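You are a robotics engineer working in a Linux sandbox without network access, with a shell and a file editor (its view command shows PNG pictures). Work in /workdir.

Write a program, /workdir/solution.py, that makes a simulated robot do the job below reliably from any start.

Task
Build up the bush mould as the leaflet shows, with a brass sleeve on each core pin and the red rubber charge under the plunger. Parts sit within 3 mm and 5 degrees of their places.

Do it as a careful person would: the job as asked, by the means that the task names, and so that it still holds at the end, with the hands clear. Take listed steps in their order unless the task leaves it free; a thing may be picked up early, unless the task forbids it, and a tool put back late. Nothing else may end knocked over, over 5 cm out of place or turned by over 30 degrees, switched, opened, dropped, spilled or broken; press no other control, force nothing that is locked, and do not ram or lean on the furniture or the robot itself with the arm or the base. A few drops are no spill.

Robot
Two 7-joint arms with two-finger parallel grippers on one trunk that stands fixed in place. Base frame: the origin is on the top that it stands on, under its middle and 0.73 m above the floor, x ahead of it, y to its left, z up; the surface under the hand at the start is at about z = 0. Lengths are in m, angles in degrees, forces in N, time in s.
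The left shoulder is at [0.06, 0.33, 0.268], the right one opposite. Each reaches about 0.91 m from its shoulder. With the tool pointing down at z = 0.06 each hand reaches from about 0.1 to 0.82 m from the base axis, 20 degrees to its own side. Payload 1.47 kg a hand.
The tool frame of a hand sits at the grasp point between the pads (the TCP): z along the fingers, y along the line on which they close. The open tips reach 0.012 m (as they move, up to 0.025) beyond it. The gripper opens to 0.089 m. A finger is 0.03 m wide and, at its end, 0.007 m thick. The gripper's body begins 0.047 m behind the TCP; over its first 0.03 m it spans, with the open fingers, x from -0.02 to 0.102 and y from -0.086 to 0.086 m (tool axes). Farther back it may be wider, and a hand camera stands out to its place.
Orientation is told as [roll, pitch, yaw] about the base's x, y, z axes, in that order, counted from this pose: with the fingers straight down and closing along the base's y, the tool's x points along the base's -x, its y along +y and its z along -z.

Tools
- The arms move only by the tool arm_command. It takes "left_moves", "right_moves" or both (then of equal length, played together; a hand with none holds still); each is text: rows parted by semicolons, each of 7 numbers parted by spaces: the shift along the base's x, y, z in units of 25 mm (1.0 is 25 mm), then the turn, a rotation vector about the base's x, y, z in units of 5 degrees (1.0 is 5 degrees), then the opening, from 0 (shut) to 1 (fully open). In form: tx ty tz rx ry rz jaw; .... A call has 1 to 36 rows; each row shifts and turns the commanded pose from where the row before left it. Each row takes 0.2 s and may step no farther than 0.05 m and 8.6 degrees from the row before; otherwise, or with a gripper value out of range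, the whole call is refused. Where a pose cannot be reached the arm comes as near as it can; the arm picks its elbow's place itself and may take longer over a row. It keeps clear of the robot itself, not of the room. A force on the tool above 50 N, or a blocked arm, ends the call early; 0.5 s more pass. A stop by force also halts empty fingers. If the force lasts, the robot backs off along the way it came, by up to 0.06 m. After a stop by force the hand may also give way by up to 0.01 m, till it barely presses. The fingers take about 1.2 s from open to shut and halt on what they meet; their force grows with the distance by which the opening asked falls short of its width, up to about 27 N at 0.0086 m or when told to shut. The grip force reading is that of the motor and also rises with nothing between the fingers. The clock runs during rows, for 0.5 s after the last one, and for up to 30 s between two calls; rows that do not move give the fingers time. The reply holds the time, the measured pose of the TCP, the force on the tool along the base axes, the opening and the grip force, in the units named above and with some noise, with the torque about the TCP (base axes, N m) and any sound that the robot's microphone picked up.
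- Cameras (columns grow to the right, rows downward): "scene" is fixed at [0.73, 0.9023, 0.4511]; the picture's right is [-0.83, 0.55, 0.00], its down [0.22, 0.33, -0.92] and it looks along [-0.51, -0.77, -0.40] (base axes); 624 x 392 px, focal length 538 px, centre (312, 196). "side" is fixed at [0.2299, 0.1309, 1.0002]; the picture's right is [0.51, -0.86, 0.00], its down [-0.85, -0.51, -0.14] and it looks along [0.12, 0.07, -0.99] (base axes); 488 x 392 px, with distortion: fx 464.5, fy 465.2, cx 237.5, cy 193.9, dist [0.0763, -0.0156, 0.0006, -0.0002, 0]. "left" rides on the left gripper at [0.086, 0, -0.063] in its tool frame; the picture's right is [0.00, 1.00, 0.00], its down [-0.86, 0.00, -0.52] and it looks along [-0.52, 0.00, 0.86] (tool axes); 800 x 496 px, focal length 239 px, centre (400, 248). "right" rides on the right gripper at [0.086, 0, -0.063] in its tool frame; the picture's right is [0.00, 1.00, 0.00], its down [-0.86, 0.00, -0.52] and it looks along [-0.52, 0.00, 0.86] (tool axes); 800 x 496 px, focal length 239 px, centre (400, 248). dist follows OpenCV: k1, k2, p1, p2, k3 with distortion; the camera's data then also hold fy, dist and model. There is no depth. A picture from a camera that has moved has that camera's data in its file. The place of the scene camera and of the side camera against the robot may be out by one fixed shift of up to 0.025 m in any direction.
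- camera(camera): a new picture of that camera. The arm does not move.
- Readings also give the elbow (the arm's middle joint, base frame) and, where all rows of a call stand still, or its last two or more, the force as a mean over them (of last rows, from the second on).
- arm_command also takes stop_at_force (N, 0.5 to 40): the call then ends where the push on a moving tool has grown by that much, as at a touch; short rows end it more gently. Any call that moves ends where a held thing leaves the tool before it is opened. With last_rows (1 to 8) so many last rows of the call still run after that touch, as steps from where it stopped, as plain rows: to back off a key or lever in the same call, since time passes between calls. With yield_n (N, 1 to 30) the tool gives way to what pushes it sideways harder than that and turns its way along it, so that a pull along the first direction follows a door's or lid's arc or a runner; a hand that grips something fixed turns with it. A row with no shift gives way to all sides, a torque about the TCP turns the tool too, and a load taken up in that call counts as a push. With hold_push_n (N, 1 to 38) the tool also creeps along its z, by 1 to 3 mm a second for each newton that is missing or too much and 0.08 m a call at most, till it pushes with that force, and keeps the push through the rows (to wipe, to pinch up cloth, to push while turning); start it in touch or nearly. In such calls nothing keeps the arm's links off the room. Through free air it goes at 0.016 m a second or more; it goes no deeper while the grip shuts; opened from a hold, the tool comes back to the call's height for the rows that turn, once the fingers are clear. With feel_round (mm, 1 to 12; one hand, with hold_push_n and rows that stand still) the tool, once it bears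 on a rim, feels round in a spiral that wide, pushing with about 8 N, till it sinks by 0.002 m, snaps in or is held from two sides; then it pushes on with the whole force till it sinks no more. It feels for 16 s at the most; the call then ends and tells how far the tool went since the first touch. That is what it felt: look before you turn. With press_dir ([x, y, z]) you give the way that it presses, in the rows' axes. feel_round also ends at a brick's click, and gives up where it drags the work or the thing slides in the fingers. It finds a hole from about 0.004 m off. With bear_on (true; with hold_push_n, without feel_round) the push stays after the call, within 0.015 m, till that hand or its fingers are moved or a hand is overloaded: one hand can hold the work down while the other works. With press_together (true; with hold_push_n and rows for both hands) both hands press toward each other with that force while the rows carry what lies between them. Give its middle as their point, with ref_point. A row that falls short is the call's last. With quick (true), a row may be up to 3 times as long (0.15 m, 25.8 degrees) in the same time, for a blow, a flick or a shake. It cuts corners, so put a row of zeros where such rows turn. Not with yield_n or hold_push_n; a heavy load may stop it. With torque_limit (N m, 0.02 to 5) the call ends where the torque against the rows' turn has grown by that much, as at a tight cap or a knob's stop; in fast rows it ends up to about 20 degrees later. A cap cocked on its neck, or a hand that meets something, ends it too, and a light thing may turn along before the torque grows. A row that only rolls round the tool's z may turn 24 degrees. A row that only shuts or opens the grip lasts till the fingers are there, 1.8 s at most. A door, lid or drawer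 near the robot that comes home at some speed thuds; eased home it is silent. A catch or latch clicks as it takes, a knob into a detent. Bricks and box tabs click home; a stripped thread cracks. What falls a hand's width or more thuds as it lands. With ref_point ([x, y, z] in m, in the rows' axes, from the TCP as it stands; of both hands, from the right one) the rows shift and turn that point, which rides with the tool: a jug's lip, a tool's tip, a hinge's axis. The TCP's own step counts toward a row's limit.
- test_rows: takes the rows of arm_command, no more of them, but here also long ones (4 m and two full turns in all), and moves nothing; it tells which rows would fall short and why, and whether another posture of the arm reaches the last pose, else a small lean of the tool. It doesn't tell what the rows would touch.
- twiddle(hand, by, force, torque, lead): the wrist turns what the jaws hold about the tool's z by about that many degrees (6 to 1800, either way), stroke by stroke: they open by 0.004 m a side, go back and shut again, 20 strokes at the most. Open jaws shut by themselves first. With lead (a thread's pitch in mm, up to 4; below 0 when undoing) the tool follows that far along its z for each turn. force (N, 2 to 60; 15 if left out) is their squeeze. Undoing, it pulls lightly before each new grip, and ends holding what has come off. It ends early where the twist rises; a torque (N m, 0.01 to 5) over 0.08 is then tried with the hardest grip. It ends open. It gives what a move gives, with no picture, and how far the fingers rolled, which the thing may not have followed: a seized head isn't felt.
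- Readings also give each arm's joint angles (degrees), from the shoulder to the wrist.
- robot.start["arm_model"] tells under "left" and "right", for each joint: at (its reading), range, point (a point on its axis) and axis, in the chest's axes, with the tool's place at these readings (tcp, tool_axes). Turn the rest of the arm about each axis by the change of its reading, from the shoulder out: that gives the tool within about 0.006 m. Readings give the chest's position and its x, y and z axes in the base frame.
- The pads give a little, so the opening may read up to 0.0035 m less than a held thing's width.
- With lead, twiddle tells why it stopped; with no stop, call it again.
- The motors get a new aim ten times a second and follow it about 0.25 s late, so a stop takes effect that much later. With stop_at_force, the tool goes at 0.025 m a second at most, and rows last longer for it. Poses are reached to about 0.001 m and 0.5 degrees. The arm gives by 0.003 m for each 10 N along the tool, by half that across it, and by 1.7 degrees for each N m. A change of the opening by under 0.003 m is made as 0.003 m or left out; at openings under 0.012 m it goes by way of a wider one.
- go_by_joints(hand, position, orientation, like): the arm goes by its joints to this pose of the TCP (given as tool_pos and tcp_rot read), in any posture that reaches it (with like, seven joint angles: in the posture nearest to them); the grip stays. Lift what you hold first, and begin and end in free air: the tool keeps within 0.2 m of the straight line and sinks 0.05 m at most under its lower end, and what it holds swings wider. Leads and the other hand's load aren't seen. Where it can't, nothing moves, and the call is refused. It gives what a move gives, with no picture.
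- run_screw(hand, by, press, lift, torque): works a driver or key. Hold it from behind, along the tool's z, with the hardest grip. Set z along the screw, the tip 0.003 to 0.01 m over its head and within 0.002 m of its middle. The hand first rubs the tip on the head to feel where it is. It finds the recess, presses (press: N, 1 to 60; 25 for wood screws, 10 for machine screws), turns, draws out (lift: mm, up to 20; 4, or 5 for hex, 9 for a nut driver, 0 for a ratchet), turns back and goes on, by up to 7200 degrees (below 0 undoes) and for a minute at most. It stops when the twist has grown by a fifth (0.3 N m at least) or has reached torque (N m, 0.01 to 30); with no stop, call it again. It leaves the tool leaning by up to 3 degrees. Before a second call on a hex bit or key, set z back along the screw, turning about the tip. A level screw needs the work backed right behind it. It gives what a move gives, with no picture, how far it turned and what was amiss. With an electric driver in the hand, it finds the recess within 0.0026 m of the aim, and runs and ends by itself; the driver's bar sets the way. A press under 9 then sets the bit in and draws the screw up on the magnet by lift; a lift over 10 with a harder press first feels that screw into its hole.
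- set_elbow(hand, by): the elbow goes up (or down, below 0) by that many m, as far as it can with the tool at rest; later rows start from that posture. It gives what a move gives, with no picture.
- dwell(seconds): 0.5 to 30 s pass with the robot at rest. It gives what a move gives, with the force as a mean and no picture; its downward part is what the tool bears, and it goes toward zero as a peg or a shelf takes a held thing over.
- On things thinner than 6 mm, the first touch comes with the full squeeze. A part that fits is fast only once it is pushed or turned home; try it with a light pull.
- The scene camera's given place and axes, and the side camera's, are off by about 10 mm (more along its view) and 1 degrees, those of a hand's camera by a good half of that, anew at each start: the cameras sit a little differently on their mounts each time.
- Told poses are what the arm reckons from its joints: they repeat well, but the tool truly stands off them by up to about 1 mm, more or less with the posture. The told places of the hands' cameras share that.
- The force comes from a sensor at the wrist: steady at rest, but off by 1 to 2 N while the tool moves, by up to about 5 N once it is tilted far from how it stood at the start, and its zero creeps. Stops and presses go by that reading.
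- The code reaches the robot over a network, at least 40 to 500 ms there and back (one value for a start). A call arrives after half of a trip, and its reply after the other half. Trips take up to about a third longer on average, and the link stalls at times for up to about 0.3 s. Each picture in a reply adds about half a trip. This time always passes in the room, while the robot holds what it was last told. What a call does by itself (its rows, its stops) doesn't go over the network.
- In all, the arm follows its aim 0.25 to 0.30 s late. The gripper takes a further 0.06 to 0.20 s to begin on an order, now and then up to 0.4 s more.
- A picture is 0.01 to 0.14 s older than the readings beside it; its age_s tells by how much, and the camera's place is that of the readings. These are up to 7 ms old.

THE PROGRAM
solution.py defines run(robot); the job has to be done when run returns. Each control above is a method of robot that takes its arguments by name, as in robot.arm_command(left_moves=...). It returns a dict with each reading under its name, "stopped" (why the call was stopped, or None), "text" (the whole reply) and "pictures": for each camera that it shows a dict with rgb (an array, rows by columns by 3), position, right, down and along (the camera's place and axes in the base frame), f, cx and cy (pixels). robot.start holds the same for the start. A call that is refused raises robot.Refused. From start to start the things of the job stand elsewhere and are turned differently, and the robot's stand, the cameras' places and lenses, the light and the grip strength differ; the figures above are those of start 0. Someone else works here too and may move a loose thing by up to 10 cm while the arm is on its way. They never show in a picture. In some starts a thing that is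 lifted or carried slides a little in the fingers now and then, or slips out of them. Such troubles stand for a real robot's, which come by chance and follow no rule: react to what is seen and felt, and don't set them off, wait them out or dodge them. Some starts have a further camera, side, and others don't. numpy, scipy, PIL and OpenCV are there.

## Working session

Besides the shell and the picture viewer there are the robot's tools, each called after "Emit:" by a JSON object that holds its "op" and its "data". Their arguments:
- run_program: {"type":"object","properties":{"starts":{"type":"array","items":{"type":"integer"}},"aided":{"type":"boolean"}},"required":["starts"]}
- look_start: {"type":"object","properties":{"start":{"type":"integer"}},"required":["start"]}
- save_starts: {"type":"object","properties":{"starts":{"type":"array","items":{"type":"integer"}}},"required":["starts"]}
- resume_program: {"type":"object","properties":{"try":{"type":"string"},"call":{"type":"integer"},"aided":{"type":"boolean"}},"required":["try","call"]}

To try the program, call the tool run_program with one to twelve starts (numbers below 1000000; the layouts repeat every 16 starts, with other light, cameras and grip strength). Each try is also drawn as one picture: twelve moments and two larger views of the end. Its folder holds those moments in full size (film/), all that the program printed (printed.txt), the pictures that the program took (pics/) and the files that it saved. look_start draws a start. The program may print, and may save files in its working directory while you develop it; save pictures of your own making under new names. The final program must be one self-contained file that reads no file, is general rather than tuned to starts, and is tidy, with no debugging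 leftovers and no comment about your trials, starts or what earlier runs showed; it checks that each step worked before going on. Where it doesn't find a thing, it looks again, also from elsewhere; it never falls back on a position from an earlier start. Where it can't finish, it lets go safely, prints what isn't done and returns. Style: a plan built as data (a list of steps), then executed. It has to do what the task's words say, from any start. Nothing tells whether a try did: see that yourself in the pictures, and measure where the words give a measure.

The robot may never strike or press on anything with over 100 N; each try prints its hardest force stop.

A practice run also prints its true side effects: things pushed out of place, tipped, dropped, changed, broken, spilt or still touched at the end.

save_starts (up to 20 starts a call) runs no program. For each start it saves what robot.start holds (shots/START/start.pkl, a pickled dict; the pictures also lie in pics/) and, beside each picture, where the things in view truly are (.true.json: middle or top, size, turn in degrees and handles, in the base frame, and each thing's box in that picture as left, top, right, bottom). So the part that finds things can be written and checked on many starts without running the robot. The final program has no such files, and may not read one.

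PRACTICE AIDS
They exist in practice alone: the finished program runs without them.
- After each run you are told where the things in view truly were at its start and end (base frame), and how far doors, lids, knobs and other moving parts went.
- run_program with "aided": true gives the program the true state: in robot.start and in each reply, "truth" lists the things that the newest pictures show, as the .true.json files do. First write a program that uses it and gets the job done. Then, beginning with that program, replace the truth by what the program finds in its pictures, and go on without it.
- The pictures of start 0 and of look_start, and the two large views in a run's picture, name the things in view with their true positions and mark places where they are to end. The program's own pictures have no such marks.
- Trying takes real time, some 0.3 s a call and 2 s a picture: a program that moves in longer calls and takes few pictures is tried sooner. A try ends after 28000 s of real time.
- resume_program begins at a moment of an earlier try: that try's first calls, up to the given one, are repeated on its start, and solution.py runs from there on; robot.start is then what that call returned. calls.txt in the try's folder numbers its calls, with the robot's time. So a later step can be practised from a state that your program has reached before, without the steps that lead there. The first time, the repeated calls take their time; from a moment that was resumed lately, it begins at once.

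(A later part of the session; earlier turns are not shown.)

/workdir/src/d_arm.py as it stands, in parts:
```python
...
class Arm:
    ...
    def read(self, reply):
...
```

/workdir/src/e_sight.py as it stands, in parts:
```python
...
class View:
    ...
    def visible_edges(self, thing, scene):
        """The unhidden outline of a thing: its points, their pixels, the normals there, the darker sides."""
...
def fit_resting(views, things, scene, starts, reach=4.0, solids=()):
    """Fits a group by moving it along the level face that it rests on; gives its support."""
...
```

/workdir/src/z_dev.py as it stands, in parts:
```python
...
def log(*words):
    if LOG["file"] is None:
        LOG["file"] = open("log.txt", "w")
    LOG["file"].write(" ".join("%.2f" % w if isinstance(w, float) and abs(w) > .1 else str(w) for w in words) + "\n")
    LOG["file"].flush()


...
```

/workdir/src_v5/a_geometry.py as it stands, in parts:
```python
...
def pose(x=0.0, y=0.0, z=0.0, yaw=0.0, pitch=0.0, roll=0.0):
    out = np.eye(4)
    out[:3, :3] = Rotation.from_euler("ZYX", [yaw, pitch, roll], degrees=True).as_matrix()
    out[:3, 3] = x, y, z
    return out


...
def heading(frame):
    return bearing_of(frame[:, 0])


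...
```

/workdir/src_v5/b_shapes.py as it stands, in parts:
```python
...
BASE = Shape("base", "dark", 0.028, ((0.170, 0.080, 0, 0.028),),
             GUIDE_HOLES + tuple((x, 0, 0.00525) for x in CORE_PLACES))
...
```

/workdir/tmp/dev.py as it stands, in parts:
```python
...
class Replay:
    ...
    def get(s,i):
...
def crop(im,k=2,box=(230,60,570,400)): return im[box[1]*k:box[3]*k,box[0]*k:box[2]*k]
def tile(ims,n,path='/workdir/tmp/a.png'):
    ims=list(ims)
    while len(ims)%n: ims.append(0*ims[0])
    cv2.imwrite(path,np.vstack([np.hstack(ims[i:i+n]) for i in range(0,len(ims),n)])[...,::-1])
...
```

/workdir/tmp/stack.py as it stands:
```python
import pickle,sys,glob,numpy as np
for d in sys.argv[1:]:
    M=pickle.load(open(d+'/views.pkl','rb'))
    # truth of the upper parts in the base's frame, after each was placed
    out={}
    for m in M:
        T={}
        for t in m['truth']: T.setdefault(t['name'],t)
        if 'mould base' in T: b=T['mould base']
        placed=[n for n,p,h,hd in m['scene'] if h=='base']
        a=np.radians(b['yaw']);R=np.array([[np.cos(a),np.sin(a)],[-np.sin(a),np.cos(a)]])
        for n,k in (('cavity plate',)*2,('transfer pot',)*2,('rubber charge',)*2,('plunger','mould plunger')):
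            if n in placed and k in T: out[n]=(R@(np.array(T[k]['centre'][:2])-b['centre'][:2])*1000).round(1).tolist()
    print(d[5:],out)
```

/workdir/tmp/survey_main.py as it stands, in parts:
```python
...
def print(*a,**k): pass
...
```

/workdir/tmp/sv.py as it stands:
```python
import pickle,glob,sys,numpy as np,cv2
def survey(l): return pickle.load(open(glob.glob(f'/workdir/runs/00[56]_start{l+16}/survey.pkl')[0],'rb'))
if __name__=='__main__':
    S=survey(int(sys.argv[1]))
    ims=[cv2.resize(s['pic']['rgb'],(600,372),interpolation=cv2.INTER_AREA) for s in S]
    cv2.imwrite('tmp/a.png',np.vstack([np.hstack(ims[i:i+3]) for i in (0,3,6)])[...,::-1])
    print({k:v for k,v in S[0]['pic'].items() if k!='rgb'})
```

Emit:
{"op": "run_program", "data": {"starts": [48,49,51,55,57,62], "aided": true}}

```text
start 48: the program ran to its end; ended at 831 s after 393 calls; force stops 0; side effects: none; picture: runs/019_start48/film.png
truly, at the start (base frame, m): mould base middle [0.283, 0.317, 0.014], turned 66.0 degrees; core pin middle [0.287, 0.056, 0.026], turned 120.0 degrees; core pin middle [0.251, 0.035, 0.026], turned 120.0 degrees; core pin middle [0.214, 0.014, 0.026], turned 120.0 degrees; guide pin middle [0.298, 0.009, 0.036], turned 120.0 degrees; guide pin middle [0.249, -0.019, 0.036], turned 120.0 degrees; brass sleeve middle [0.433, 0.223, 0.013], turned 47.0 degrees; brass sleeve middle [0.104, 0.004, 0.013], turned -117.0 degrees; brass sleeve middle [0.299, 0.124, 0.013], turned -163.0 degrees; cavity plate middle [0.463, 0.334, 0.013], turned -135.0 degrees; transfer pot middle [0.587, 0.29, 0.012], turned -134.0 degrees; rubber charge middle [0.485, 0.152, 0.006], turned -135.0 degrees; mould plunger middle [0.399, 0.461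, 0.014], turned -176.0 degrees; mould leaflet middle [0.564, -0.027, 0.133], turned -138.0 degrees; pin block middle [0.262, 0.015, 0.009], turned -150.0 degrees; rubber puck middle [0.548, 0.513, 0.006], turned 135.0 degrees
truly, at the end (base frame, m): mould base middle [0.283, 0.317, 0.014], turned 66.0 degrees; core pin middle [0.27, 0.285, 0.032], turned 161.0 degrees; core pin middle [0.284, 0.317, 0.032], turned -147.0 degrees; core pin middle [0.297, 0.348, 0.032], turned -144.0 degrees; guide pin middle [0.256, 0.254, 0.042], turned 157.0 degrees; guide pin middle [0.312, 0.38, 0.042], turned 170.0 degrees; brass sleeve middle [0.27, 0.286, 0.041], turned 104.0 degrees; brass sleeve middle [0.284, 0.317, 0.041], turned -46.0 degrees; brass sleeve middle [0.298, 0.348, 0.041], turned 179.0 degrees; cavity plate middle [0.284, 0.317, 0.041], turned 66.0 degrees; transfer pot middle [0.284, 0.318, 0.066], turned -113.0 degrees; rubber charge middle [0.284, 0.318, 0.065], turned -113.0 degrees; mould plunger middle [0.284, 0.318, 0.084], turned -113.0 degrees
sleeve 2: the hand was stopped on its way up
cavity plate: the hand was stopped on its way up
cavity plate: the hand was stopped on its way up
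The mould is built.

start 49: the program ran to its end; ended at 579 s after 318 calls; force stops 0; side effects: none; picture: runs/019_start49/film.png
truly, at the start (base frame, m): mould base middle [0.349, 0.196, 0.014], turned -141.0 degrees; core pin middle [0.199, 0.117, 0.026], turned 102.0 degrees; core pin middle [0.158, 0.108, 0.026], turned 102.0 degrees; core pin middle [0.117, 0.099, 0.026], turned 102.0 degrees; guide pin middle [0.195, 0.069, 0.036], turned 102.0 degrees; guide pin middle [0.14, 0.057, 0.036], turned 102.0 degrees; brass sleeve middle [0.287, 0.45, 0.013], turned -164.0 degrees; brass sleeve middle [0.48, 0.167, 0.013], turned -115.0 degrees; brass sleeve middle [0.203, 0.218, 0.013], turned 176.0 degrees; cavity plate middle [0.485, 0.332, 0.013], turned -117.0 degrees; transfer pot middle [0.587, 0.292, 0.012], turned -138.0 degrees; rubber charge middle [0.201, 0.342, 0.006], turned -99.0 degrees; mould plunger middle [0.444, 0.476, 0.014], turned 104.0 degrees; mould leaflet middle [0.547, 0.002, 0.133], turned -144.0 degrees; rubber puck middle [0.548, 0.513, 0.006], turned 135.0 degrees; rubber puck middle [0.59, 0.47, 0.006], turned 135.0 degrees
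truly, at the end (base frame, m): mould base middle [0.349, 0.196, 0.014], turned -141.0 degrees; core pin middle [0.322, 0.174, 0.032], turned 130.0 degrees; core pin middle [0.349, 0.196, 0.032], turned 175.0 degrees; core pin middle [0.375, 0.217, 0.032], turned -173.0 degrees; guide pin middle [0.295, 0.152, 0.042], turned 130.0 degrees; guide pin middle [0.402, 0.239, 0.042], turned -157.0 degrees; brass sleeve middle [0.376, 0.217, 0.041], turned -155.0 degrees; brass sleeve middle [0.323, 0.174, 0.041], turned -61.0 degrees; brass sleeve middle [0.349, 0.196, 0.041], turned -100.0 degrees; cavity plate middle [0.349, 0.196, 0.041], turned -141.0 degrees; transfer pot middle [0.349, 0.196, 0.066], turned -141.0 degrees; rubber charge middle [0.349, 0.195, 0.065], turned -140.0 degrees; mould plunger middle [0.35, 0.196, 0.084], turned 39.0 degrees
The mould is built.

start 51: the program ran to its end; ended at 684 s after 294 calls; force stops 0; side effects: none; picture: runs/019_start51/film.png
truly, at the start (base frame, m): mould base middle [0.482, 0.206, 0.014], turned -140.0 degrees; core pin middle [0.417, 0.063, 0.026], turned 86.0 degrees; core pin middle [0.375, 0.066, 0.026], turned 86.0 degrees; core pin middle [0.333, 0.069, 0.026], turned 86.0 degrees; guide pin middle [0.4, 0.018, 0.036], turned 86.0 degrees; guide pin middle [0.344, 0.022, 0.036], turned 86.0 degrees; brass sleeve middle [0.355, 0.134, 0.013], turned -12.0 degrees; brass sleeve middle [0.226, 0.074, 0.013], turned -95.0 degrees; brass sleeve middle [0.292, 0.154, 0.013], turned -74.0 degrees; cavity plate middle [0.67, 0.201, 0.013], turned -93.0 degrees; transfer pot middle [0.618, -0.097, 0.012], turned -5.0 degrees; rubber charge middle [0.475, -0.062, 0.006], turned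 140.0 degrees; mould plunger middle [0.546, 0.041, 0.014], turned -1.0 degrees; pin block middle [0.374, 0.043, 0.009], turned 176.0 degrees; mould leaflet middle [0.59, -0.279, 0.133], turned -179.0 degrees
truly, at the end (base frame, m): mould base middle [0.482, 0.206, 0.014], turned -140.0 degrees; core pin middle [0.456, 0.184, 0.032], turned 145.0 degrees; core pin middle [0.482, 0.206, 0.032], turned 129.0 degrees; core pin middle [0.508, 0.227, 0.032], turned 144.0 degrees; guide pin middle [0.535, 0.25, 0.042], turned 144.0 degrees; brass sleeve middle [0.456, 0.184, 0.041], turned 62.0 degrees; brass sleeve middle [0.509, 0.227, 0.041], turned 6.0 degrees; brass sleeve middle [0.483, 0.206, 0.041], turned -4.0 degrees; cavity plate middle [0.482, 0.206, 0.041], turned 39.0 degrees; transfer pot middle [0.482, 0.206, 0.066], turned 39.0 degrees; rubber charge middle [0.482, 0.205, 0.065], turned -140.0 degrees; mould plunger middle [0.483, 0.206, 0.084], turned 39.0 degrees; mould leaflet middle [0.59, -0.279, 0.133], turned -179.0 degrees
The mould is built.

start 55: the program ran to its end; ended at 747 s after 339 calls; force stops 0; side effects: none; picture: runs/019_start55/film.png
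truly, at the start (base frame, m): mould base middle [0.509, -0.027, 0.014], turned 99.0 degrees; core pin middle [0.407, -0.043, 0.026], turned 93.0 degrees; core pin middle [0.365, -0.046, 0.026], turned 93.0 degrees; core pin middle [0.323, -0.048, 0.026], turned 93.0 degrees; guide pin middle [0.396, -0.09, 0.036], turned 93.0 degrees; guide pin middle [0.34, -0.093, 0.036], turned 93.0 degrees; brass sleeve middle [0.633, -0.1, 0.013], turned 68.0 degrees; brass sleeve middle [0.328, 0.083, 0.013], turned -50.0 degrees; brass sleeve middle [0.429, 0.116, 0.013], turned 17.0 degrees; cavity plate middle [0.73, 0.029, 0.013], turned -174.0 degrees; transfer pot middle [0.771, -0.065, 0.012], turned 179.0 degrees; rubber charge middle [0.582, 0.237, 0.006], turned -157.0 degrees; mould plunger middle [0.665, 0.13, 0.014], turned 30.0 degrees; pin block middle [0.366, -0.069, 0.009], turned -177.0 degrees; mould leaflet middle [0.64, -0.27, 0.133], turned 178.0 degrees
truly, at the end (base frame, m): mould base middle [0.509, -0.027, 0.014], turned 99.0 degrees; core pin middle [0.514, -0.061, 0.032], turned 129.0 degrees; core pin middle [0.509, -0.027, 0.032], turned 87.0 degrees; core pin middle [0.503, 0.006, 0.032], turned 99.0 degrees; guide pin middle [0.52, -0.095, 0.042], turned 99.0 degrees; guide pin middle [0.498, 0.041, 0.042], turned 143.0 degrees; brass sleeve middle [0.514, -0.061, 0.041], turned 17.0 degrees; brass sleeve middle [0.503, 0.006, 0.041], turned -88.0 degrees; brass sleeve middle [0.509, -0.028, 0.041], turned -34.0 degrees; cavity plate middle [0.509, -0.027, 0.041], turned 99.0 degrees; transfer pot middle [0.509, -0.026, 0.066], turned -81.0 degrees; rubber charge middle [0.51, -0.027, 0.066], turned 100.0 degrees; mould plunger middle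 [0.51, -0.027, 0.088], turned -81.0 degrees
The mould is built.

start 57: the program ran to its end; ended at 609 s after 320 calls; force stops 0; side effects: none; picture: runs/019_start57/film.png
truly, at the start (base frame, m): mould base middle [0.494, 0.26, 0.014], turned -141.0 degrees; core pin middle [0.361, 0.172, 0.026], turned 105.0 degrees; core pin middle [0.32, 0.161, 0.026], turned 105.0 degrees; core pin middle [0.28, 0.15, 0.026], turned 105.0 degrees; guide pin middle [0.359, 0.124, 0.036], turned 105.0 degrees; guide pin middle [0.305, 0.109, 0.036], turned 105.0 degrees; brass sleeve middle [0.436, 0.33, 0.013], turned -2.0 degrees; brass sleeve middle [0.33, 0.292, 0.013], turned 159.0 degrees; brass sleeve middle [0.176, 0.037, 0.013], turned -18.0 degrees; cavity plate middle [0.539, 0.514, 0.013], turned 129.0 degrees; transfer pot middle [0.587, 0.211, 0.012], turned 43.0 degrees; rubber charge middle [0.195, 0.305, 0.006], turned 55.0 degrees; mould plunger middle [0.392, 0.451, 0.014], turned 122.0 degrees; mould leaflet middle [0.595, -0.017, 0.133], turned -135.0 degrees; pin block middle [0.326, 0.139, 0.009], turned -165.0 degrees; rubber puck middle [0.619, 0.583, 0.006], turned 135.0 degrees
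truly, at the end (base frame, m): mould base middle [0.494, 0.259, 0.014], turned -141.0 degrees; core pin middle [0.468, 0.238, 0.032], turned 161.0 degrees; core pin middle [0.495, 0.26, 0.032], turned 141.0 degrees; core pin middle [0.521, 0.281, 0.032], turned 160.0 degrees; guide pin middle [0.441, 0.216, 0.042], turned 96.0 degrees; guide pin middle [0.548, 0.303, 0.042], turned 159.0 degrees; brass sleeve middle [0.469, 0.238, 0.041], turned 82.0 degrees; brass sleeve middle [0.495, 0.26, 0.041], turned -147.0 degrees; brass sleeve middle [0.521, 0.281, 0.041], turned 96.0 degrees; cavity plate middle [0.495, 0.259, 0.041], turned -141.0 degrees; transfer pot middle [0.495, 0.259, 0.066], turned 39.0 degrees; rubber charge middle [0.496, 0.259, 0.065], turned 40.0 degrees; mould plunger middle [0.495, 0.259, 0.084], turned -141.0 degrees
sleeve 1: the brass sleeve isn't where it was
The mould is built.

start 62: the program ran to its end; ended at 488 s after 251 calls; force stops 0; side effects: none; picture: runs/019_start62/film.png
truly, at the start (base frame, m): mould base middle [0.375, 0.206, 0.014], turned 28.0 degrees; core pin middle [0.263, 0.096, 0.026], turned 138.0 degrees; core pin middle [0.235, 0.065, 0.026], turned 138.0 degrees; core pin middle [0.207, 0.033, 0.026], turned 138.0 degrees; guide pin middle [0.288, 0.055, 0.036], turned 138.0 degrees; guide pin middle [0.251, 0.013, 0.036], turned 138.0 degrees; brass sleeve middle [0.371, -0.01, 0.013], turned 96.0 degrees; brass sleeve middle [0.255, 0.35, 0.013], turned -66.0 degrees; brass sleeve middle [0.196, 0.175, 0.013], turned 128.0 degrees; cavity plate middle [0.556, 0.31, 0.013], turned 134.0 degrees; transfer pot middle [0.445, 0.101, 0.012], turned -130.0 degrees; rubber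 charge middle [0.163, 0.255, 0.006], turned 67.0 degrees; mould plunger middle [0.365, 0.46, 0.014], turned -18.0 degrees; mould leaflet middle [0.563, -0.012, 0.133], turned -133.0 degrees; rubber puck middle [0.548, 0.513, 0.006], turned 135.0 degrees; rubber puck middle [0.59, 0.47, 0.006], turned 135.0 degrees
truly, at the end (base frame, m): mould base middle [0.375, 0.206, 0.014], turned 28.0 degrees; core pin middle [0.345, 0.19, 0.032], turned 148.0 degrees; core pin middle [0.375, 0.206, 0.032], turned -164.0 degrees; core pin middle [0.405, 0.222, 0.032], turned -168.0 degrees; guide pin middle [0.314, 0.174, 0.042], turned 149.0 degrees; guide pin middle [0.436, 0.238, 0.042], turned -169.0 degrees; brass sleeve middle [0.405, 0.222, 0.041], turned -131.0 degrees; brass sleeve middle [0.376, 0.206, 0.041], turned -40.0 degrees; brass sleeve middle [0.345, 0.19, 0.041], turned -161.0 degrees; cavity plate middle [0.375, 0.206, 0.041], turned -152.0 degrees; transfer pot middle [0.375, 0.206, 0.066], turned -153.0 degrees; rubber charge middle [0.163, 0.255, 0.006], turned 67.0 degrees; mould plunger middle [0.365, 0.46, 0.014], turned -18.0 degrees
rubber charge: there is no free route
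rubber charge: there is no free route
rubber charge: there is no free route
rubber charge: there is no free route
rubber charge: there is no free route
rubber charge: there is no free route
rubber charge: there is no free route
rubber charge: there is no free route
rubber charge: there is no free route
rubber charge: there is no free route
rubber charge: there is no free route
rubber charge: there is no free route
Not done: rubber charge, plunger
```

```bash
cd /workdir; echo "--- 55"; awk '/done: transfer pot/{f=1} f{print}' runs/019_start55/log.txt | grep -v "^    view" | cut -c1-200 | tail -48
```

```text
--- 55
    675.9 l (569.3 -48.9 159.3 | 51.6 0.0 0.0) F[0.0, 0.4, 0.6] T[-0.07, 0.01, 0.0] w30.4 g0 j[29, 78, -81] 
elbow
    677.8 l (569.4 -48.8 159.5 | 51.6 0.0 0.0) F[0.2, -0.1, 0.4] T[0.02, 0.04, 0.0] w30.4 g0 j[19, 78, -85] 
    683.9 l (449.8 -5.5 159.5 | -128.5 0.0 0.2) F[0.2, 0.1, 0.4] T[-0.02, 0.04, 0.0] w30.4 g0 j[-6, 113, 91] 
seen base 0.85 (508.6 -26.7 0.0 | 98.9 0.0 0.0) moved 0.1
in socket rubber charge (-0.6 -0.5 0.9 | 1.3 -0.1 -0.1) 0.76
close rubber charge [509, -27, 66]uS 0.76*0.60 [511, -24, 84]u 0.40*0.74 [508, -13, 84]u 0.35*0.56
==== done: rubber charge
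grip left 0.051608293321390206 (0.0 0.0 22.0 | 0.0 0.0 0.0) 0.042 0.056 0
    692.4 l (665.3 130.8 123.8 | -149.5 0.2 -0.3) F[0.2, 0.3, 0.2] T[-0.05, 0.04, 0.0] w56.3 g0 j[-7, 80, 46] 
   doubt plunger 0.65 (664.4 130.4 0.0 | 30.1 0.0 0.0)
   search plunger [664, 130, 14]u 0.66*0.60 [607, 98, 14]u 0.21*0.49 [651, 123, 14]u 0.19*0.50
seen plunger 0.65 (664.4 130.4 0.0 | 30.1 0.0 0.0) moved 1.3
    697.4 l (664.6 131.3 63.0 | -149.5 -0.2 0.2) F[0.4, 0.3, 0.4] T[-0.05, 0.07, 0.0] w56.3 g0 j[-6, 83, 46] 
seen plunger 0.68 (664.5 130.4 0.0 | 30.0 0.0 0.0) moved 0.1
    699.8 l (663.4 130.5 63.4 | -150.2 0.2 0.1) F[0.2, 0.2, 0.7] T[-0.03, 0.04, 0.0] w56.3 g0 j[-6, 84, 45] 
    701.7 l (665.2 130.3 62.9 | -150.2 -0.4 -0.3) F[0.2, 0.3, 0.5] T[-0.05, 0.03, 0.0] w56.3 g0 j[-6, 82, 45] 
    703.6 l (663.9 130.3 62.9 | -149.7 0.2 0.1) F[0.0, 0.1, 0.5] T[-0.02, 0.0, 0.0] w56.3 g0 j[-6, 84, 46] 
    706.7 l (664.9 130.2 37.8 | -150.1 0.2 0.0) F[0.1, 0.1, 0.6] T[-0.02, 0.03, 0.0] w56.3 g0 j[-6, 83, 45] 
at pick (0.3 0.4 0.2 | 0.1 0.2 -0.0)
seen plunger 0.78 (663.9 130.2 0.0 | 30.1 0.0 0.0) moved 0.7
    709.3 l (664.9 130.4 38.0 | -150.1 0.2 0.0) F[0.8, 0.4, 0.5] T[-0.05, -0.03, 0.0] w42.0 g22 j[-6, 84, 45] 
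    712.3 l (665.1 130.3 135.6 | -150.1 0.2 0.0) F[0.6, 0.1, -2.1] T[-0.02, 0.1, -0.01] w42.0 g22 j[-7, 79, 46] 
hold (0.85, '(0.0 -0.1 -0.0 | 0.0 -0.1 -0.0)') (0.86, '(0.1 -0.1 -0.1 | 0.0 -0.1 -0.0)') (0.85, '(0.1 -0.1 -0.1 | 0.0 -0.1 -0.0)')
   true-est [0.8, 0.3, 0.1] tilt true 0 est 0.1
    717.4 l (420.1 -41.4 141.9 | 99.2 0.0 -0.2) F[0.4, 0.1, -1.9] T[-0.02, 0.08, 0.0] w42.0 g23 j[19, 114, -30] 
hold (0.82, '(0.1 -0.0 -0.1 | 0.0 -0.1 -0.0)') (0.83, '(0.2 -0.0 -0.2 | 0.0 -0.2 -0.1)') (0.83, '(0.3 -0.0 -0.3 | 0.0 -0.2 -0.0)')
   true-est [1.8, 0.3, -0.7] tilt true 0 est 0.4
    720.8 l (598.2 -12.6 141.3 | 98.7 0.2 0.3) F[0.3, -0.1, -2.0] T[0.01, 0.06, 0.0] w42.0 g22 j[12, 78, -45] 
hold (0.85, '(0.0 -0.1 0.0 | 0.1 0.0 -0.0)') (0.85, '(0.0 -0.1 0.1 | 0.1 0.0 -0.1)') (0.85, '(0.0 -0.1 0.0 | 0.1 0.0 -0.1)')
   true-est [1.4, 0.2, -0.2] tilt true 0 est 0.3
seen base 0.86 (508.7 -26.5 0.0 | 98.9 0.0 0.0) moved 0.3
    724.0 l (509.3 -27.2 140.5 | 98.7 0.2 0.3) F[0.4, 0.2, -1.8] T[-0.03, 0.08, 0.01] w42.0 g23 j[14, 99, -39] 
    725.8 l (509.1 -26.7 128.1 | 99.2 0.0 -0.1) F[0.4, 0.2, -1.7] T[-0.02, 0.06, 0.01] w42.0 g22 j[14, 100, -38] 
hold (0.82, '(-0.0 -0.1 -0.0 | 0.1 -0.1 -0.1)') (0.82, '(0.0 -0.1 -0.1 | 0.1 -0.1 -0.1)') (0.82, '(-0.0 -0.1 -0.0 | 0.1 -0.1 -0.1)')
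   true-est [1.3, 0.3, -0.4] tilt true 0 est 0.3
    728.6 l (509.2 -27.0 119.0 | 98.7 0.6 0.0) F[0.3, 0.3, -2.0] T[-0.05, 0.06, 0.0] w42.0 g23 j[14, 101, -38] 
at mouth (0.2 -0.1 0.0 | 0.2 0.3 0.1)
    731.4 l (509.1 -26.6 111.3 | 98.7 0.7 0.0) F[0.2, 0.2, -1.2] T[-0.01, 0.05, 0.0] w42.0 g23 j[14, 101, -38] stopped in row 9 (left hand): the force on the tool changed by as much as was asked; the 
underside at 8 0.0733
before release (-0.1 -0.1 2.3 | -0.2 0.4 -0.1)
    733.2 l (509.2 -26.8 111.3 | 98.7 0.7 0.0) F[0.4, 0.2, 0.6] T[-0.03, 0.07, 0.0] w51.7 g0 j[14, 101, -38] 
    736.2 l (509.4 -26.8 148.2 | 98.7 0.7 0.0) F[0.3, 0.5, 0.5] T[-0.07, 0.05, 0.0] w51.7 g0 j[14, 99, -39] 
seen base 0.88 (508.7 -26.3 0.0 | 98.8 0.0 0.0) moved 0.2
in socket plunger (-1.1 -0.7 -0.1 | 0.6 0.3 0.3) 0.65
==== done: plunger
    745.0 l (202.4 601.6 393.2 | -118.8 0.0 -0.1) F[0.4, 0.5, 0.2] T[-0.08, 0.07, 0.0] w51.7 g0 j[-21, 118, 13] 
    746.6 l (185.7 602.0 400.2 | -115.3 -0.1 -0.2) F[0.4, 0.4, 0.7] T[-0.06, 0.07, 0.0] w51.7 g0 j[-21, 117, 14] 
```

```bash
cd /workdir; echo "--- 62"; awk '/done: transfer pot/{f=1} f{print}' runs/019_start62/log.txt | grep -v "^    view" | cut -c1-200 | head -24; echo "--- 48"; grep -B4 -A3 "STOPPED" runs/019_start48/log.txt | grep -v "^    view" | cut -c1-260
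```

```text
--- 62
==== done: transfer pot
grip left 4.23 (6.6 0.0 17.8 | 0.0 -21.0 0.0) 0.022 0.036 -12
SETBACK there is no free route
grip left 4.42 (-6.6 0.0 17.8 | 0.0 21.0 0.0) 0.022 0.036 12
SETBACK there is no free route
grip left 5.23 (6.6 0.0 17.8 | 0.0 -21.0 0.0) 0.022 0.036 -12
SETBACK there is no free route
grip left 5.42 (-6.6 0.0 17.8 | 0.0 21.0 0.0) 0.022 0.036 12
SETBACK there is no free route
grip left 6.23 (6.6 0.0 17.8 | 0.0 -21.0 0.0) 0.022 0.036 -12
SETBACK there is no free route
grip left 6.40 (6.6 0.0 17.8 | 0.0 -21.0 0.0) 0.022 0.036 18
SETBACK there is no free route
grip left 6.42 (-6.6 0.0 17.8 | 0.0 21.0 0.0) 0.022 0.036 12
SETBACK there is no free route
grip left 6.53 (-6.6 0.0 17.8 | 0.0 21.0 0.0) 0.022 0.036 -18
SETBACK there is no free route
grip left 7.23 (6.6 0.0 17.8 | 0.0 -21.0 0.0) 0.022 0.036 -12
SETBACK there is no free route
grip left 7.40 (6.6 0.0 17.8 | 0.0 -21.0 0.0) 0.022 0.036 18
SETBACK there is no free route
grip left 7.42 (-6.6 0.0 17.8 | 0.0 21.0 0.0) 0.022 0.036 12
SETBACK there is no free route
grip left 7.53 (-6.6 0.0 17.8 | 0.0 21.0 0.0) 0.022 0.036 -18
--- 48
seen brass sleeve 0.81 (297.7 125.8 0.0 | -0.0 0.0 0.0) moved 0.2
    261.4 l (299.7 123.7 35.7 | 135.0 -7.0 -0.1) F[0.5, 0.8, -0.1] T[-0.12, 0.06, 0.02] w14.8 g28 j[5, 154, -3] 
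    263.3 l (299.6 123.7 105.7 | 135.0 -6.8 -0.1) F[0.4, 0.7, -0.3] T[-0.11, 0.07, 0.01] w0.0 g22 j[5, 152, -5] stopped in row 8 (left hand): the held thing left the tool; the commanded pose is now the measured one
STOPPED stopped in row 8 (left hand): the held thing left the tool; the commanded pose is now the measured one
SETBACK the hand was stopped on its way up
    264.9 l (299.7 123.7 105.5 | 135.0 -6.9 -0.1) F[0.6, 0.7, -0.2] T[-0.11, 0.09, 0.01] w10.0 g0 j[5, 152, -5] 
    266.8 l (299.8 123.9 125.2 | 135.0 -6.9 -0.1) F[0.4, 0.7, -0.2] T[-0.12, 0.07, 0.02] w10.0 g0 j[5, 150, -5] 
--
seen cavity plate 0.78 (462.0 333.8 0.0 | 45.0 0.0 0.0) moved 0.2
    514.7 l (463.4 334.9 33.5 | -134.7 -7.0 0.1) F[-1.1, 0.7, 1.1] T[0.11, 0.06, 0.01] w54.1 g28 j[7, 138, 38] 
    517.4 l (463.6 334.3 131.5 | -134.7 -7.0 -0.3) F[0.4, 0.4, -0.7] T[-0.08, 0.05, -0.01] w36.0 g1 j[6, 134, 39] stopped in row 11 (left hand): the held thing left the tool; the commanded pose is now the measured one
SOUND ['heard: thud']
STOPPED stopped in row 11 (left hand): the held thing left the tool; the commanded pose is now the measured one
SETBACK the hand was stopped on its way up
    519.4 l (463.5 334.1 131.8 | -134.6 -7.0 -0.2) F[0.3, 0.3, -0.5] T[-0.07, 0.04, 0.0] w45.2 g0 j[6, 134, 39] 
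    521.9 l (442.7 273.4 179.4 | -179.7 -0.1 -0.4) F[0.4, 0.5, -0.3] T[-0.09, 0.05, 0.0] w45.2 g0 j[10, 138, 7] 
--
seen cavity plate 0.84 (462.4 333.3 0.0 | 43.4 0.0 0.0) moved 0.2
    600.7 l (461.1 332.6 33.2 | 43.5 -6.6 -0.4) F[-0.6, 0.4, 0.3] T[-0.03, -0.08, 0.03] w54.1 g28 j[-9, 148, -127] 
    603.3 l (461.2 332.9 131.2 | 43.5 -6.7 -0.3) F[0.1, 0.1, -0.1] T[-0.02, 0.04, 0.0] w18.4 g2 j[-8, 144, -128] stopped in row 10 (left hand): the held thing left the tool; the commanded pose is now the measured one
STOPPED stopped in row 10 (left hand): the held thing left the tool; the commanded pose is now the measured one
SETBACK the hand was stopped on its way up
    605.1 l (461.4 333.0 131.5 | 43.5 -6.7 -0.3) F[0.1, 0.3, 0.0] T[-0.05, 0.02, -0.01] w27.5 g0 j[-8, 144, -128] 
    610.3 l (442.5 273.8 178.9 | -179.4 -0.2 0.1) F[0.3, 0.2, -0.2] T[-0.05, 0.03, 0.0] w27.5 g0 j[4, 138, 8] 
--
underside at 8 0.0761
    819.9 l (284.5 317.6 120.0 | -113.3 0.1 -0.1) F[0.4, 0.1, -2.5] T[-0.03, 0.06, 0.01] w42.0 g28 j[7, 172, 66] stopped in row 3 (left hand): the force on the tool changed by as much as was asked; the commanded pose now lies on the row's line, as far along as
underside at 8 0.076
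    822.2 l (283.7 317.3 114.3 | -113.4 0.2 -0.4) F[0.2, 0.1, -1.5] T[-0.1, 0.04, 0.01] w42.0 g28 j[7, 173, 66] stopped in row 3 (left hand): it sank and bears again, or is held from two sides; the commanded pose is now the measured one
STOPPED stopped in row 3 (left hand): it sank and bears again, or is held from two sides; the commanded pose is now the measured one
underside at None 0.0703
before release (-0.4 0.4 -0.7 | 179.7 -0.2 -0.3)
    823.8 l (283.7 317.3 114.3 | -113.4 0.2 -0.4) F[0.3, 0.2, 0.0] T[-0.05, 0.05, 0.01] w51.7 g0 j[7, 173, 66] 
```

```bash
cd /workdir && ls runs/019_start55/ runs/019_start55/film | head -40; cat > tmp/t56.py <<'EOF'
import sys,re,glob,collections,numpy as np
D=collections.defaultdict(list)
for d in sys.argv[1:]:
    L=open(d+'/log.txt').read().splitlines();seq=[];z=None
    for l in L:
        if l.startswith('underside'): seq.append(round(float(l.split()[-1])*1000,1))
        if l.startswith('before release'): z=float(l.split('(')[1].split()[2])
        if l.startswith('==== done'):
            n=re.sub(r' \d','',l[11:]);D[n].append((z,seq));seq=[]
for n,v in D.items():
    print(n,sorted(a for a,_ in v))
    print('    multi',[s for _,s in v if len(s)>1])
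EOF
python tmp/t56.py runs/019_* ; echo; python tmp/t56.py runs/014_* | cut -c1-420; python tmp/stack.py runs/019_*
```

```text
runs/019_start55/:
calls.txt
film
film.png
log.txt
pics
printed.txt
solution.py
views.pkl

runs/019_start55/film:
00_0s.png
01_27s.png
02_89s.png
03_123s.png
04_155s.png
05_195s.png
06_245s.png
07_311s.png
08_390s.png
09_488s.png
10_607s.png
11_747s.png
core pin [-0.3, -0.2, -0.2, -0.1, -0.1, -0.1, -0.1, -0.1, 0.0, -0.0, -0.0, 0.1, 0.1, 0.2, 0.2, 0.6, 2.6, 2.7]
    multi [[13.3, 12.6]]
sleeve [-0.3, -0.2, -0.2, -0.2, -0.2, -0.1, -0.1, -0.1, -0.1, -0.1, -0.1, 0.0, -0.0, -0.0, 0.1, 0.2, 0.3, 0.4]
    multi []
guide pin [-0.3, -0.1, -0.1, -0.1, -0.1, 0.0, 0.1, 0.1, 0.2, 0.2, 0.2, 0.3]
    multi []
cavity plate [0.1, 0.5, 0.6, 0.6, 0.6, 0.7]
    multi []
transfer pot [-0.1, 0.0, 0.0, 0.3, 0.3, 0.3]
    multi []
rubber charge [14.6, 15.3, 15.4, 15.5, 15.7]
    multi []
plunger [-0.7, -0.3, -0.2, -0.1, 2.3]
    multi [[76.1, 76.0, 70.3]]

core pin [-1.5, -0.7, -0.4, -0.3, -0.3, -0.2, -0.2, -0.2, -0.2, -0.2, -0.1, -0.1, -0.1, -0.1, -0.1, -0.1, -0.1, -0.1, -0.0, 0.0, 0.0, 0.0, -0.0, 0.1, 0.1, 0.1, 0.1, 0.1, 0.1, 0.2, 0.2, 0.2, 0.4, 0.5, 1.9, 2.0]
    multi [[13.4, 13.1, 10.0], [27.8, 9.7], [14.3, 14.1, 8.5], [15.5, 15.2, 9.9]]
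sleeve [-1.8, -0.6, -0.6, -0.6, -0.5, -0.5, -0.5, -0.5, -0.4, -0.3, -0.3, -0.3, -0.3, -0.3, -0.3, -0.2, -0.2, -0.2, -0.2, -0.2, -0.1, -0.1, -0.1, 0.0, -0.0, 0.0, -0.0, 0.2, 0.2, 0.3, 0.3, 0.3, 0.4, 0.5, 0.6]
    multi [[53.1, 27.8], [39.0, 38.9, 37.3, 37.1, 37.1, 53.5, 53.5, 27.9], [53.5, 53.5, 28.3]]
guide pin [-0.5, -0.5, -0.4, -0.4, -0.3, -0.3, -0.3, -0.3, -0.3, -0.2, -0.1, -0.1, -0.1, -0.1, -0.1, 0.1, 0.1, 0.1, 0.1, 0.3, 0.4, 2.1]
    multi []
cavity plate [0.1, 0.1, 0.4, 0.4, 0.6, 0.7, 0.8, 0.8, 1.0, 1.1, 1.3]
    multi []
transfer pot [-0.6, -0.3, -0.1, -0.0, 0.2, 0.2, 0.3, 0.3, 0.4, 0.5, 0.9]
    multi []
rubber charge [13.6, 14.0, 14.2, 14.7, 14.8, 15.1, 15.2, 15.4, 15.4, 15.6, 15.8]
    multi []
plunger [-2.0, -0.4, -0.3, -0.3, -0.1, 0.0, 0.0, 0.0, -0.0, 0.2, 0.3]
    multi [[75.9, 76.9, 71.0], [76.3, 74.9, 70.6]]
019_start48 {'cavity plate': [0.4, -0.9], 'transfer pot': [1.3, -0.5], 'rubber charge': [1.3, -0.5]}
019_start49 {'cavity plate': [0.0, 0.0], 'transfer pot': [0.0, 0.0], 'rubber charge': [0.6, 0.8]}
019_start51 {'cavity plate': [0.0, 0.0], 'transfer pot': [0.0, 0.0], 'rubber charge': [0.6, 0.8]}
019_start55 {'cavity plate': [0.0, 0.0], 'transfer pot': [1.0, -0.2], 'rubber charge': [-0.2, -1.0]}
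019_start57 {'cavity plate': [-0.8, 0.6], 'transfer pot': [-0.8, 0.6], 'rubber charge': [-1.6, 1.3]}
019_start62 {'cavity plate': [0.0, 0.0]}
```

```bash
cd /workdir && cat > tmp/t57.py <<'EOF'
import sys,re; sys.path.insert(0,'/workdir/tmp')
from dev import *
R=Replay('019_start55');n=len(R.meta);ims=[]
for i in (n-9,n-2,n-1):
    v,sc,held=R.get(i)
    ims.append(crop(cv2.resize(v.rgb,None,fx=3,fy=3,interpolation=cv2.INTER_CUBIC),3,(300,60,500,340)))
    print(i,[(t['name'],t['centre'],t['tilt'],t['yaw']) for t in R.meta[i]['truth'] if t['name'] in('mould plunger','rubber charge','transfer pot')])
tile(ims,3)
EOF
python tmp/t57.py; awk '/done: transfer pot/{f=1} f{print}' runs/019_start55/log.txt | grep -E "in socket|before rel|^seek|^close|^grip" | cut -c1-160
```

```text
112 [('transfer pot', [0.509, -0.026, 0.066], 0, -81.0), ('rubber charge', [0.509, -0.027, 0.066], 0, 100.0), ('mould plunger', [0.665, 0.13, 0.014], 0, 30.0)]
119 [('transfer pot', [0.509, -0.026, 0.066], 0, -81.0), ('rubber charge', [0.509, -0.027, 0.066], 0, 100.0), ('mould plunger', [0.509, -0.027, 0.104], 0, -81.0)]
120 [('transfer pot', [0.509, -0.026, 0.066], 0, -81.0), ('rubber charge', [0.51, -0.027, 0.066], 0, 100.0), ('mould plunger', [0.51, -0.027, 0.088], 5, -81.0)]
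grip left 1.69 (0.0 0.0 13.0 | 0.0 0.0 0.0) 0.022 0.036 0
before release (-0.3 -0.6 15.3 | 0.3 -0.4 -0.0)
in socket rubber charge (-1.2 -0.6 -1.6 | 1.3 -0.2 -0.1) 0.55
in socket rubber charge (-0.7 -0.4 1.0 | 1.2 -0.2 0.0) 0.76
seek rubber charge [509, -27, 66]uS 0.76*0.60 [510, -25, 84]u 0.40*0.74 [554, -181, 11]l 0.47*0.59
in socket rubber charge (-0.6 -0.5 0.9 | 1.3 -0.1 -0.1) 0.76
close rubber charge [509, -27, 66]uS 0.76*0.60 [511, -24, 84]u 0.40*0.74 [508, -13, 84]u 0.35*0.56
grip left 0.051608293321390206 (0.0 0.0 22.0 | 0.0 0.0 0.0) 0.042 0.056 0
before release (-0.1 -0.1 2.3 | -0.2 0.4 -0.1)
in socket plunger (-1.1 -0.7 -0.1 | 0.6 0.3 0.3) 0.65
```

View /workdir/tmp/a.png

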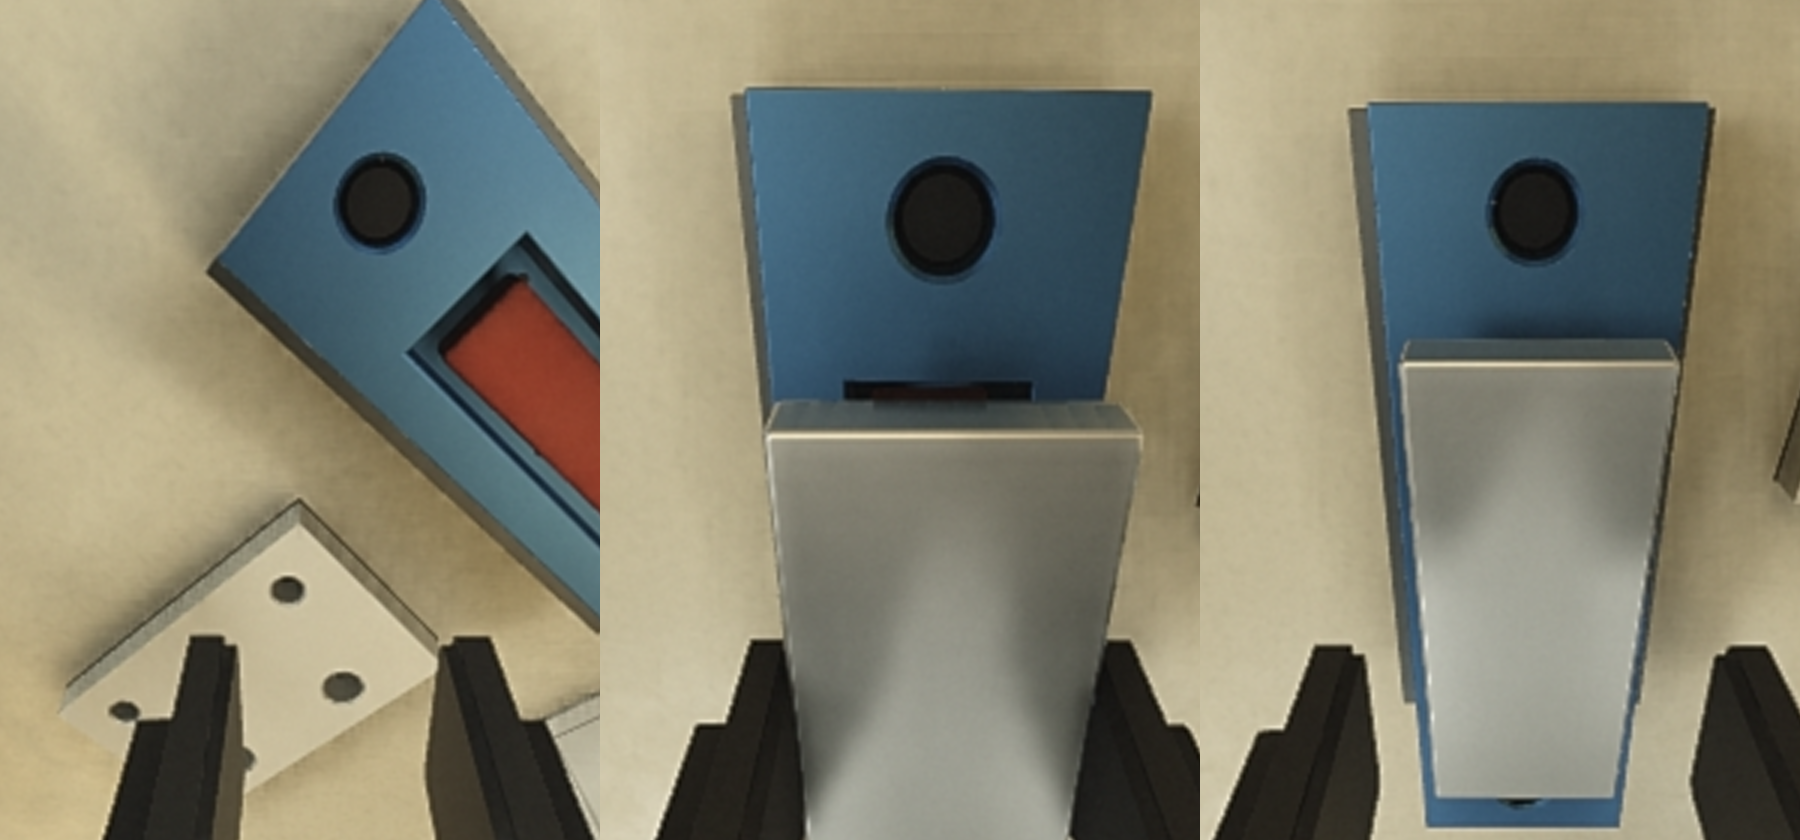

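```bash
cd /workdir && cat > tmp/t58.py <<'EOF'
import sys,re; sys.path.insert(0,'/workdir/tmp')
from dev import *
for run in sys.argv[1:]:
    R=Replay(run);L=open(R.dir+'/log.txt').read().splitlines()
    for name in ('cavity plate','transfer pot','plunger'):
        ks=[k for k,l in enumerate(L) if l.startswith('==== done: '+name)]
        if not ks: continue
        k=max(j for j in range(ks[0]) if L[j].startswith('at mouth'))
        i=int([l for l in L[:k] if l.startswith('    view')][-1].split()[1])
        v,sc,held=R.get(i)
        base=next(t for t in sc if t.shape is BASE);G=[base]+[t for t in sc if t.holder is base];p=base.pose.copy()
        s=fit_resting([v],G,sc,[pose()])
        n=sum(len(v.visible_edges(t,sc)[0]) for t in G)
        print(run,name,'support %.2f'%s,n,'shift in tool axes',((base.pose-p)[:3,3]@v.tool[:3,:3]*1000).round(1),'world',((base.pose-p)[:2,3]*1000).round(1),'yaw %.1f'%(heading(base.pose)-heading(p)),[l.split()[-1] for l in L[k:ks[0]] if l.startswith('underside')])
EOF
python tmp/t58.py 019_start48 019_start49 019_start51 019_start55 019_start57; cat > tmp/t59.py <<'EOF'
import sys,re,collections
D=collections.defaultdict(list)
for d in sys.argv[1:]:
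    L=open(d+'/log.txt').read().splitlines()
    for k,l in enumerate(L):
        if l.startswith('before release'):
            m=next((x for x in L[k:k+12] if x.startswith('in socket')),None)
            if m:
                g=re.match(r'in socket (.*) \((.*)\|(.*)\) (.*)',m);D[g[1]].append((round(float(g[4]),2),*map(float,g[2].split()),*map(float,g[3].split()[1:])))
for n,v in D.items():
    print(n,'support',sorted(x[0] for x in v)[:14],'\n    z',[min(x[3] for x in v),max(x[3] for x in v)],'xy',max(abs(c) for x in v for c in x[1:3]),'tilt',max(abs(c) for x in v for c in x[4:]))
EOF
python tmp/t59.py runs/019_* runs/014_*
```

```text
019_start48 cavity plate support 0.00 0 shift in tool axes [0. 0. 0.] world [-0. -0.] yaw 0.0 ['0.0281']
019_start48 transfer pot support 0.72 90 shift in tool axes [-0.5 -0.4  0.1] world [-0.6 -0.3] yaw 0.2 ['0.054']
019_start48 plunger support 0.90 100 shift in tool axes [-0.2 -0.3 -0. ] world [-0.3 -0.1] yaw 0.1 ['0.0761', '0.076', '0.0703']
019_start49 cavity plate support 0.00 0 shift in tool axes [-0.  0.  0.] world [ 0. -0.] yaw 0.0 ['0.0286']
019_start49 transfer pot support 0.00 0 shift in tool axes [-0. -0.  0.] world [-0.  0.] yaw 0.0 ['0.0543']
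019_start49 plunger support 0.81 203 shift in tool axes [-0.   0.1 -0. ] world [ 0.  -0.1] yaw 0.1 ['0.0707']
019_start51 cavity plate support 0.00 0 shift in tool axes [0. 0. 0.] world [0. 0.] yaw 0.0 ['0.0286']
019_start51 transfer pot support 0.00 0 shift in tool axes [0. 0. 0.] world [0. 0.] yaw -0.0 ['0.0543']
019_start51 plunger support 0.82 116 shift in tool axes [-0.2 -0.1 -0. ] world [-0.2 -0.1] yaw -0.1 ['0.0709']
019_start55 cavity plate support 0.00 0 shift in tool axes [0. 0. 0.] world [ 0. -0.] yaw 0.0 ['0.0285']
019_start55 transfer pot support 0.00 0 shift in tool axes [ 0. -0.  0.] world [-0. -0.] yaw 0.0 ['0.0539']
019_start55 plunger support 0.84 117 shift in tool axes [-0.2 -0.2  0. ] world [0.2 0.2] yaw -0.2 ['0.0733']
019_start57 cavity plate support 0.00 0 shift in tool axes [-0.7 -0.   0. ] world [-0.5 -0.4] yaw -0.2 ['0.0286']
019_start57 transfer pot support 0.00 15 shift in tool axes [-0.3 -0.  -0. ] world [-0.2 -0.2] yaw -0.2 ['0.0543']
019_start57 plunger support 0.77 131 shift in tool axes [-0.5 -0.7 -0. ] world [-0.8  0.2] yaw -0.1 ['0.0708']
core pin support [0.57, 0.61, 0.64, 0.65, 0.66, 0.66, 0.67, 0.67, 0.67, 0.68, 0.69, 0.69, 0.7, 0.7] 
    z [0.7, 2.0] xy 0.3 tilt 0.2
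brass sleeve support [0.54, 0.6, 0.6, 0.6, 0.61, 0.61, 0.61, 0.61, 0.62, 0.62, 0.62, 0.63, 0.65, 0.65] 
    z [-1.6, 1.9] xy 0.5 tilt 0.2
guide pin support [0.55, 0.57, 0.57, 0.59, 0.6, 0.61, 0.62, 0.64, 0.66, 0.67, 0.67, 0.67, 0.67, 0.68] 
    z [-0.3, 1.2] xy 0.5 tilt 0.6
cavity plate support [0.78, 0.8, 0.81, 0.81, 0.83, 0.84, 0.84, 0.85, 0.86, 0.86, 0.86, 0.86, 0.87, 0.89] 
    z [0.2, 1.8] xy 1.4 tilt 0.4
transfer pot support [0.8, 0.82, 0.83, 0.85, 0.86, 0.86, 0.86, 0.87, 0.87, 0.89, 0.89, 0.89, 0.89, 0.9] 
    z [-0.3, 0.7] xy 1.9 tilt 0.4
rubber charge support [0.55, 0.55, 0.6, 0.65, 0.67, 0.69, 0.83, 0.84, 0.85, 0.86, 0.88, 0.89, 0.89, 0.9] 
    z [-2.0, 0.2] xy 1.8 tilt 1.0
plunger support [0.57, 0.65, 0.77, 0.78, 0.9, 0.9, 0.9, 0.9, 0.91, 0.91, 0.91, 0.92, 0.92, 0.92] 
    z [-1.3, 0.5] xy 1.1 tilt 0.6
```

```bash
cd /workdir && cat tmp/t46.py | head -40; tail -5 runs/019_start62/log.txt | cut -c1-200; grep -B6 "done: transfer pot" runs/019_start62/log.txt | cut -c1-200
```

```text
exec(open("/workdir/tmp/t33.py").read().rsplit("if __name__",1)[0])
R=Replay('014_start32');v,sc,_=R.get(len(R.meta)-1)
L.tool=shifted(v.tool,z=.03);Rr.tool=Rr.parked;Rr.angles=Rr.postures(Rr.parked)[0][0]
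tt=min((t for t in sc if t.shape is SLEEVE),key=lambda t:t.middle[0]);print(tt.middle)
room=Room(L,(L,Rr),[t for t in sc if t is not tt]);full=Room(L,(L,Rr),sc)
b=next(t for t in sc if t.shape is BASE)
g=plan_grip([(room,0)],tt,upright_grips(SLEEVE,(.009,.013)),b.pose@pose(.034,0,.028),.028)
goal=raised(g.pick_tool(tt),TRAVEL_HEIGHT);print(show(goal@DOWN),L.to_polar(goal),L.to_polar(L.tool),L.postures(goal))
print(full.gap([goal],g.opening),full.gap([L.tool],g.opening),full.hand_gap(goal,g.opening),full.arm_gap(L.postures(goal)[0][0]))
for z in np.arange(0,.3,.03):
    t=shifted(goal,z=z);print(round(z,2),'%.4f %.4f'%(full.hand_gap(t,g.opening),full.arm_gap(L.postures(t)[0][0])),L.postures(t)[1])
a,e=L.to_polar(L.tool),L.to_polar(goal)
for s in np.linspace(0,1,15):
    t=L.from_polar(*(a+s*(e-a)));p,ok=L.postures(t);print(round(s,2),'%.4f %.4f'%(full.hand_gap(t,g.opening),full.arm_gap(p[0])),ok,p[0].round())
grip left 7.42 (-6.6 0.0 17.8 | 0.0 21.0 0.0) 0.022 0.036 12
SETBACK there is no free route
grip left 7.53 (-6.6 0.0 17.8 | 0.0 21.0 0.0) 0.022 0.036 -18
SETBACK there is no free route
    488.2 l (186.3 601.5 400.2 | -115.0 0.0 0.0) F[-0.1, -0.2, 0.1] T[0.04, 0.01, 0.01] w35.5 g0 j[-26, 117, 20] 
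before release (-0.1 0.1 0.0 | 179.6 -0.1 0.2)
    466.9 l (375.7 206.2 85.0 | -152.6 -0.2 0.1) F[-0.2, -0.1, 0.2] T[0.02, -0.01, 0.01] w62.8 g0 j[11, 154, 46] 
    469.7 l (376.3 206.6 128.2 | -152.6 -0.2 0.2) F[0.0, -0.1, -0.3] T[0.02, 0.02, 0.01] w62.8 g0 j[10, 152, 45] 
    view 93
seen base 0.90 (374.1 206.2 0.0 | 27.6 0.0 0.0) moved 1.3
in socket transfer pot (1.7 -0.2 0.7 | -0.1 -0.4 0.1) 0.83
==== done: transfer pot
```

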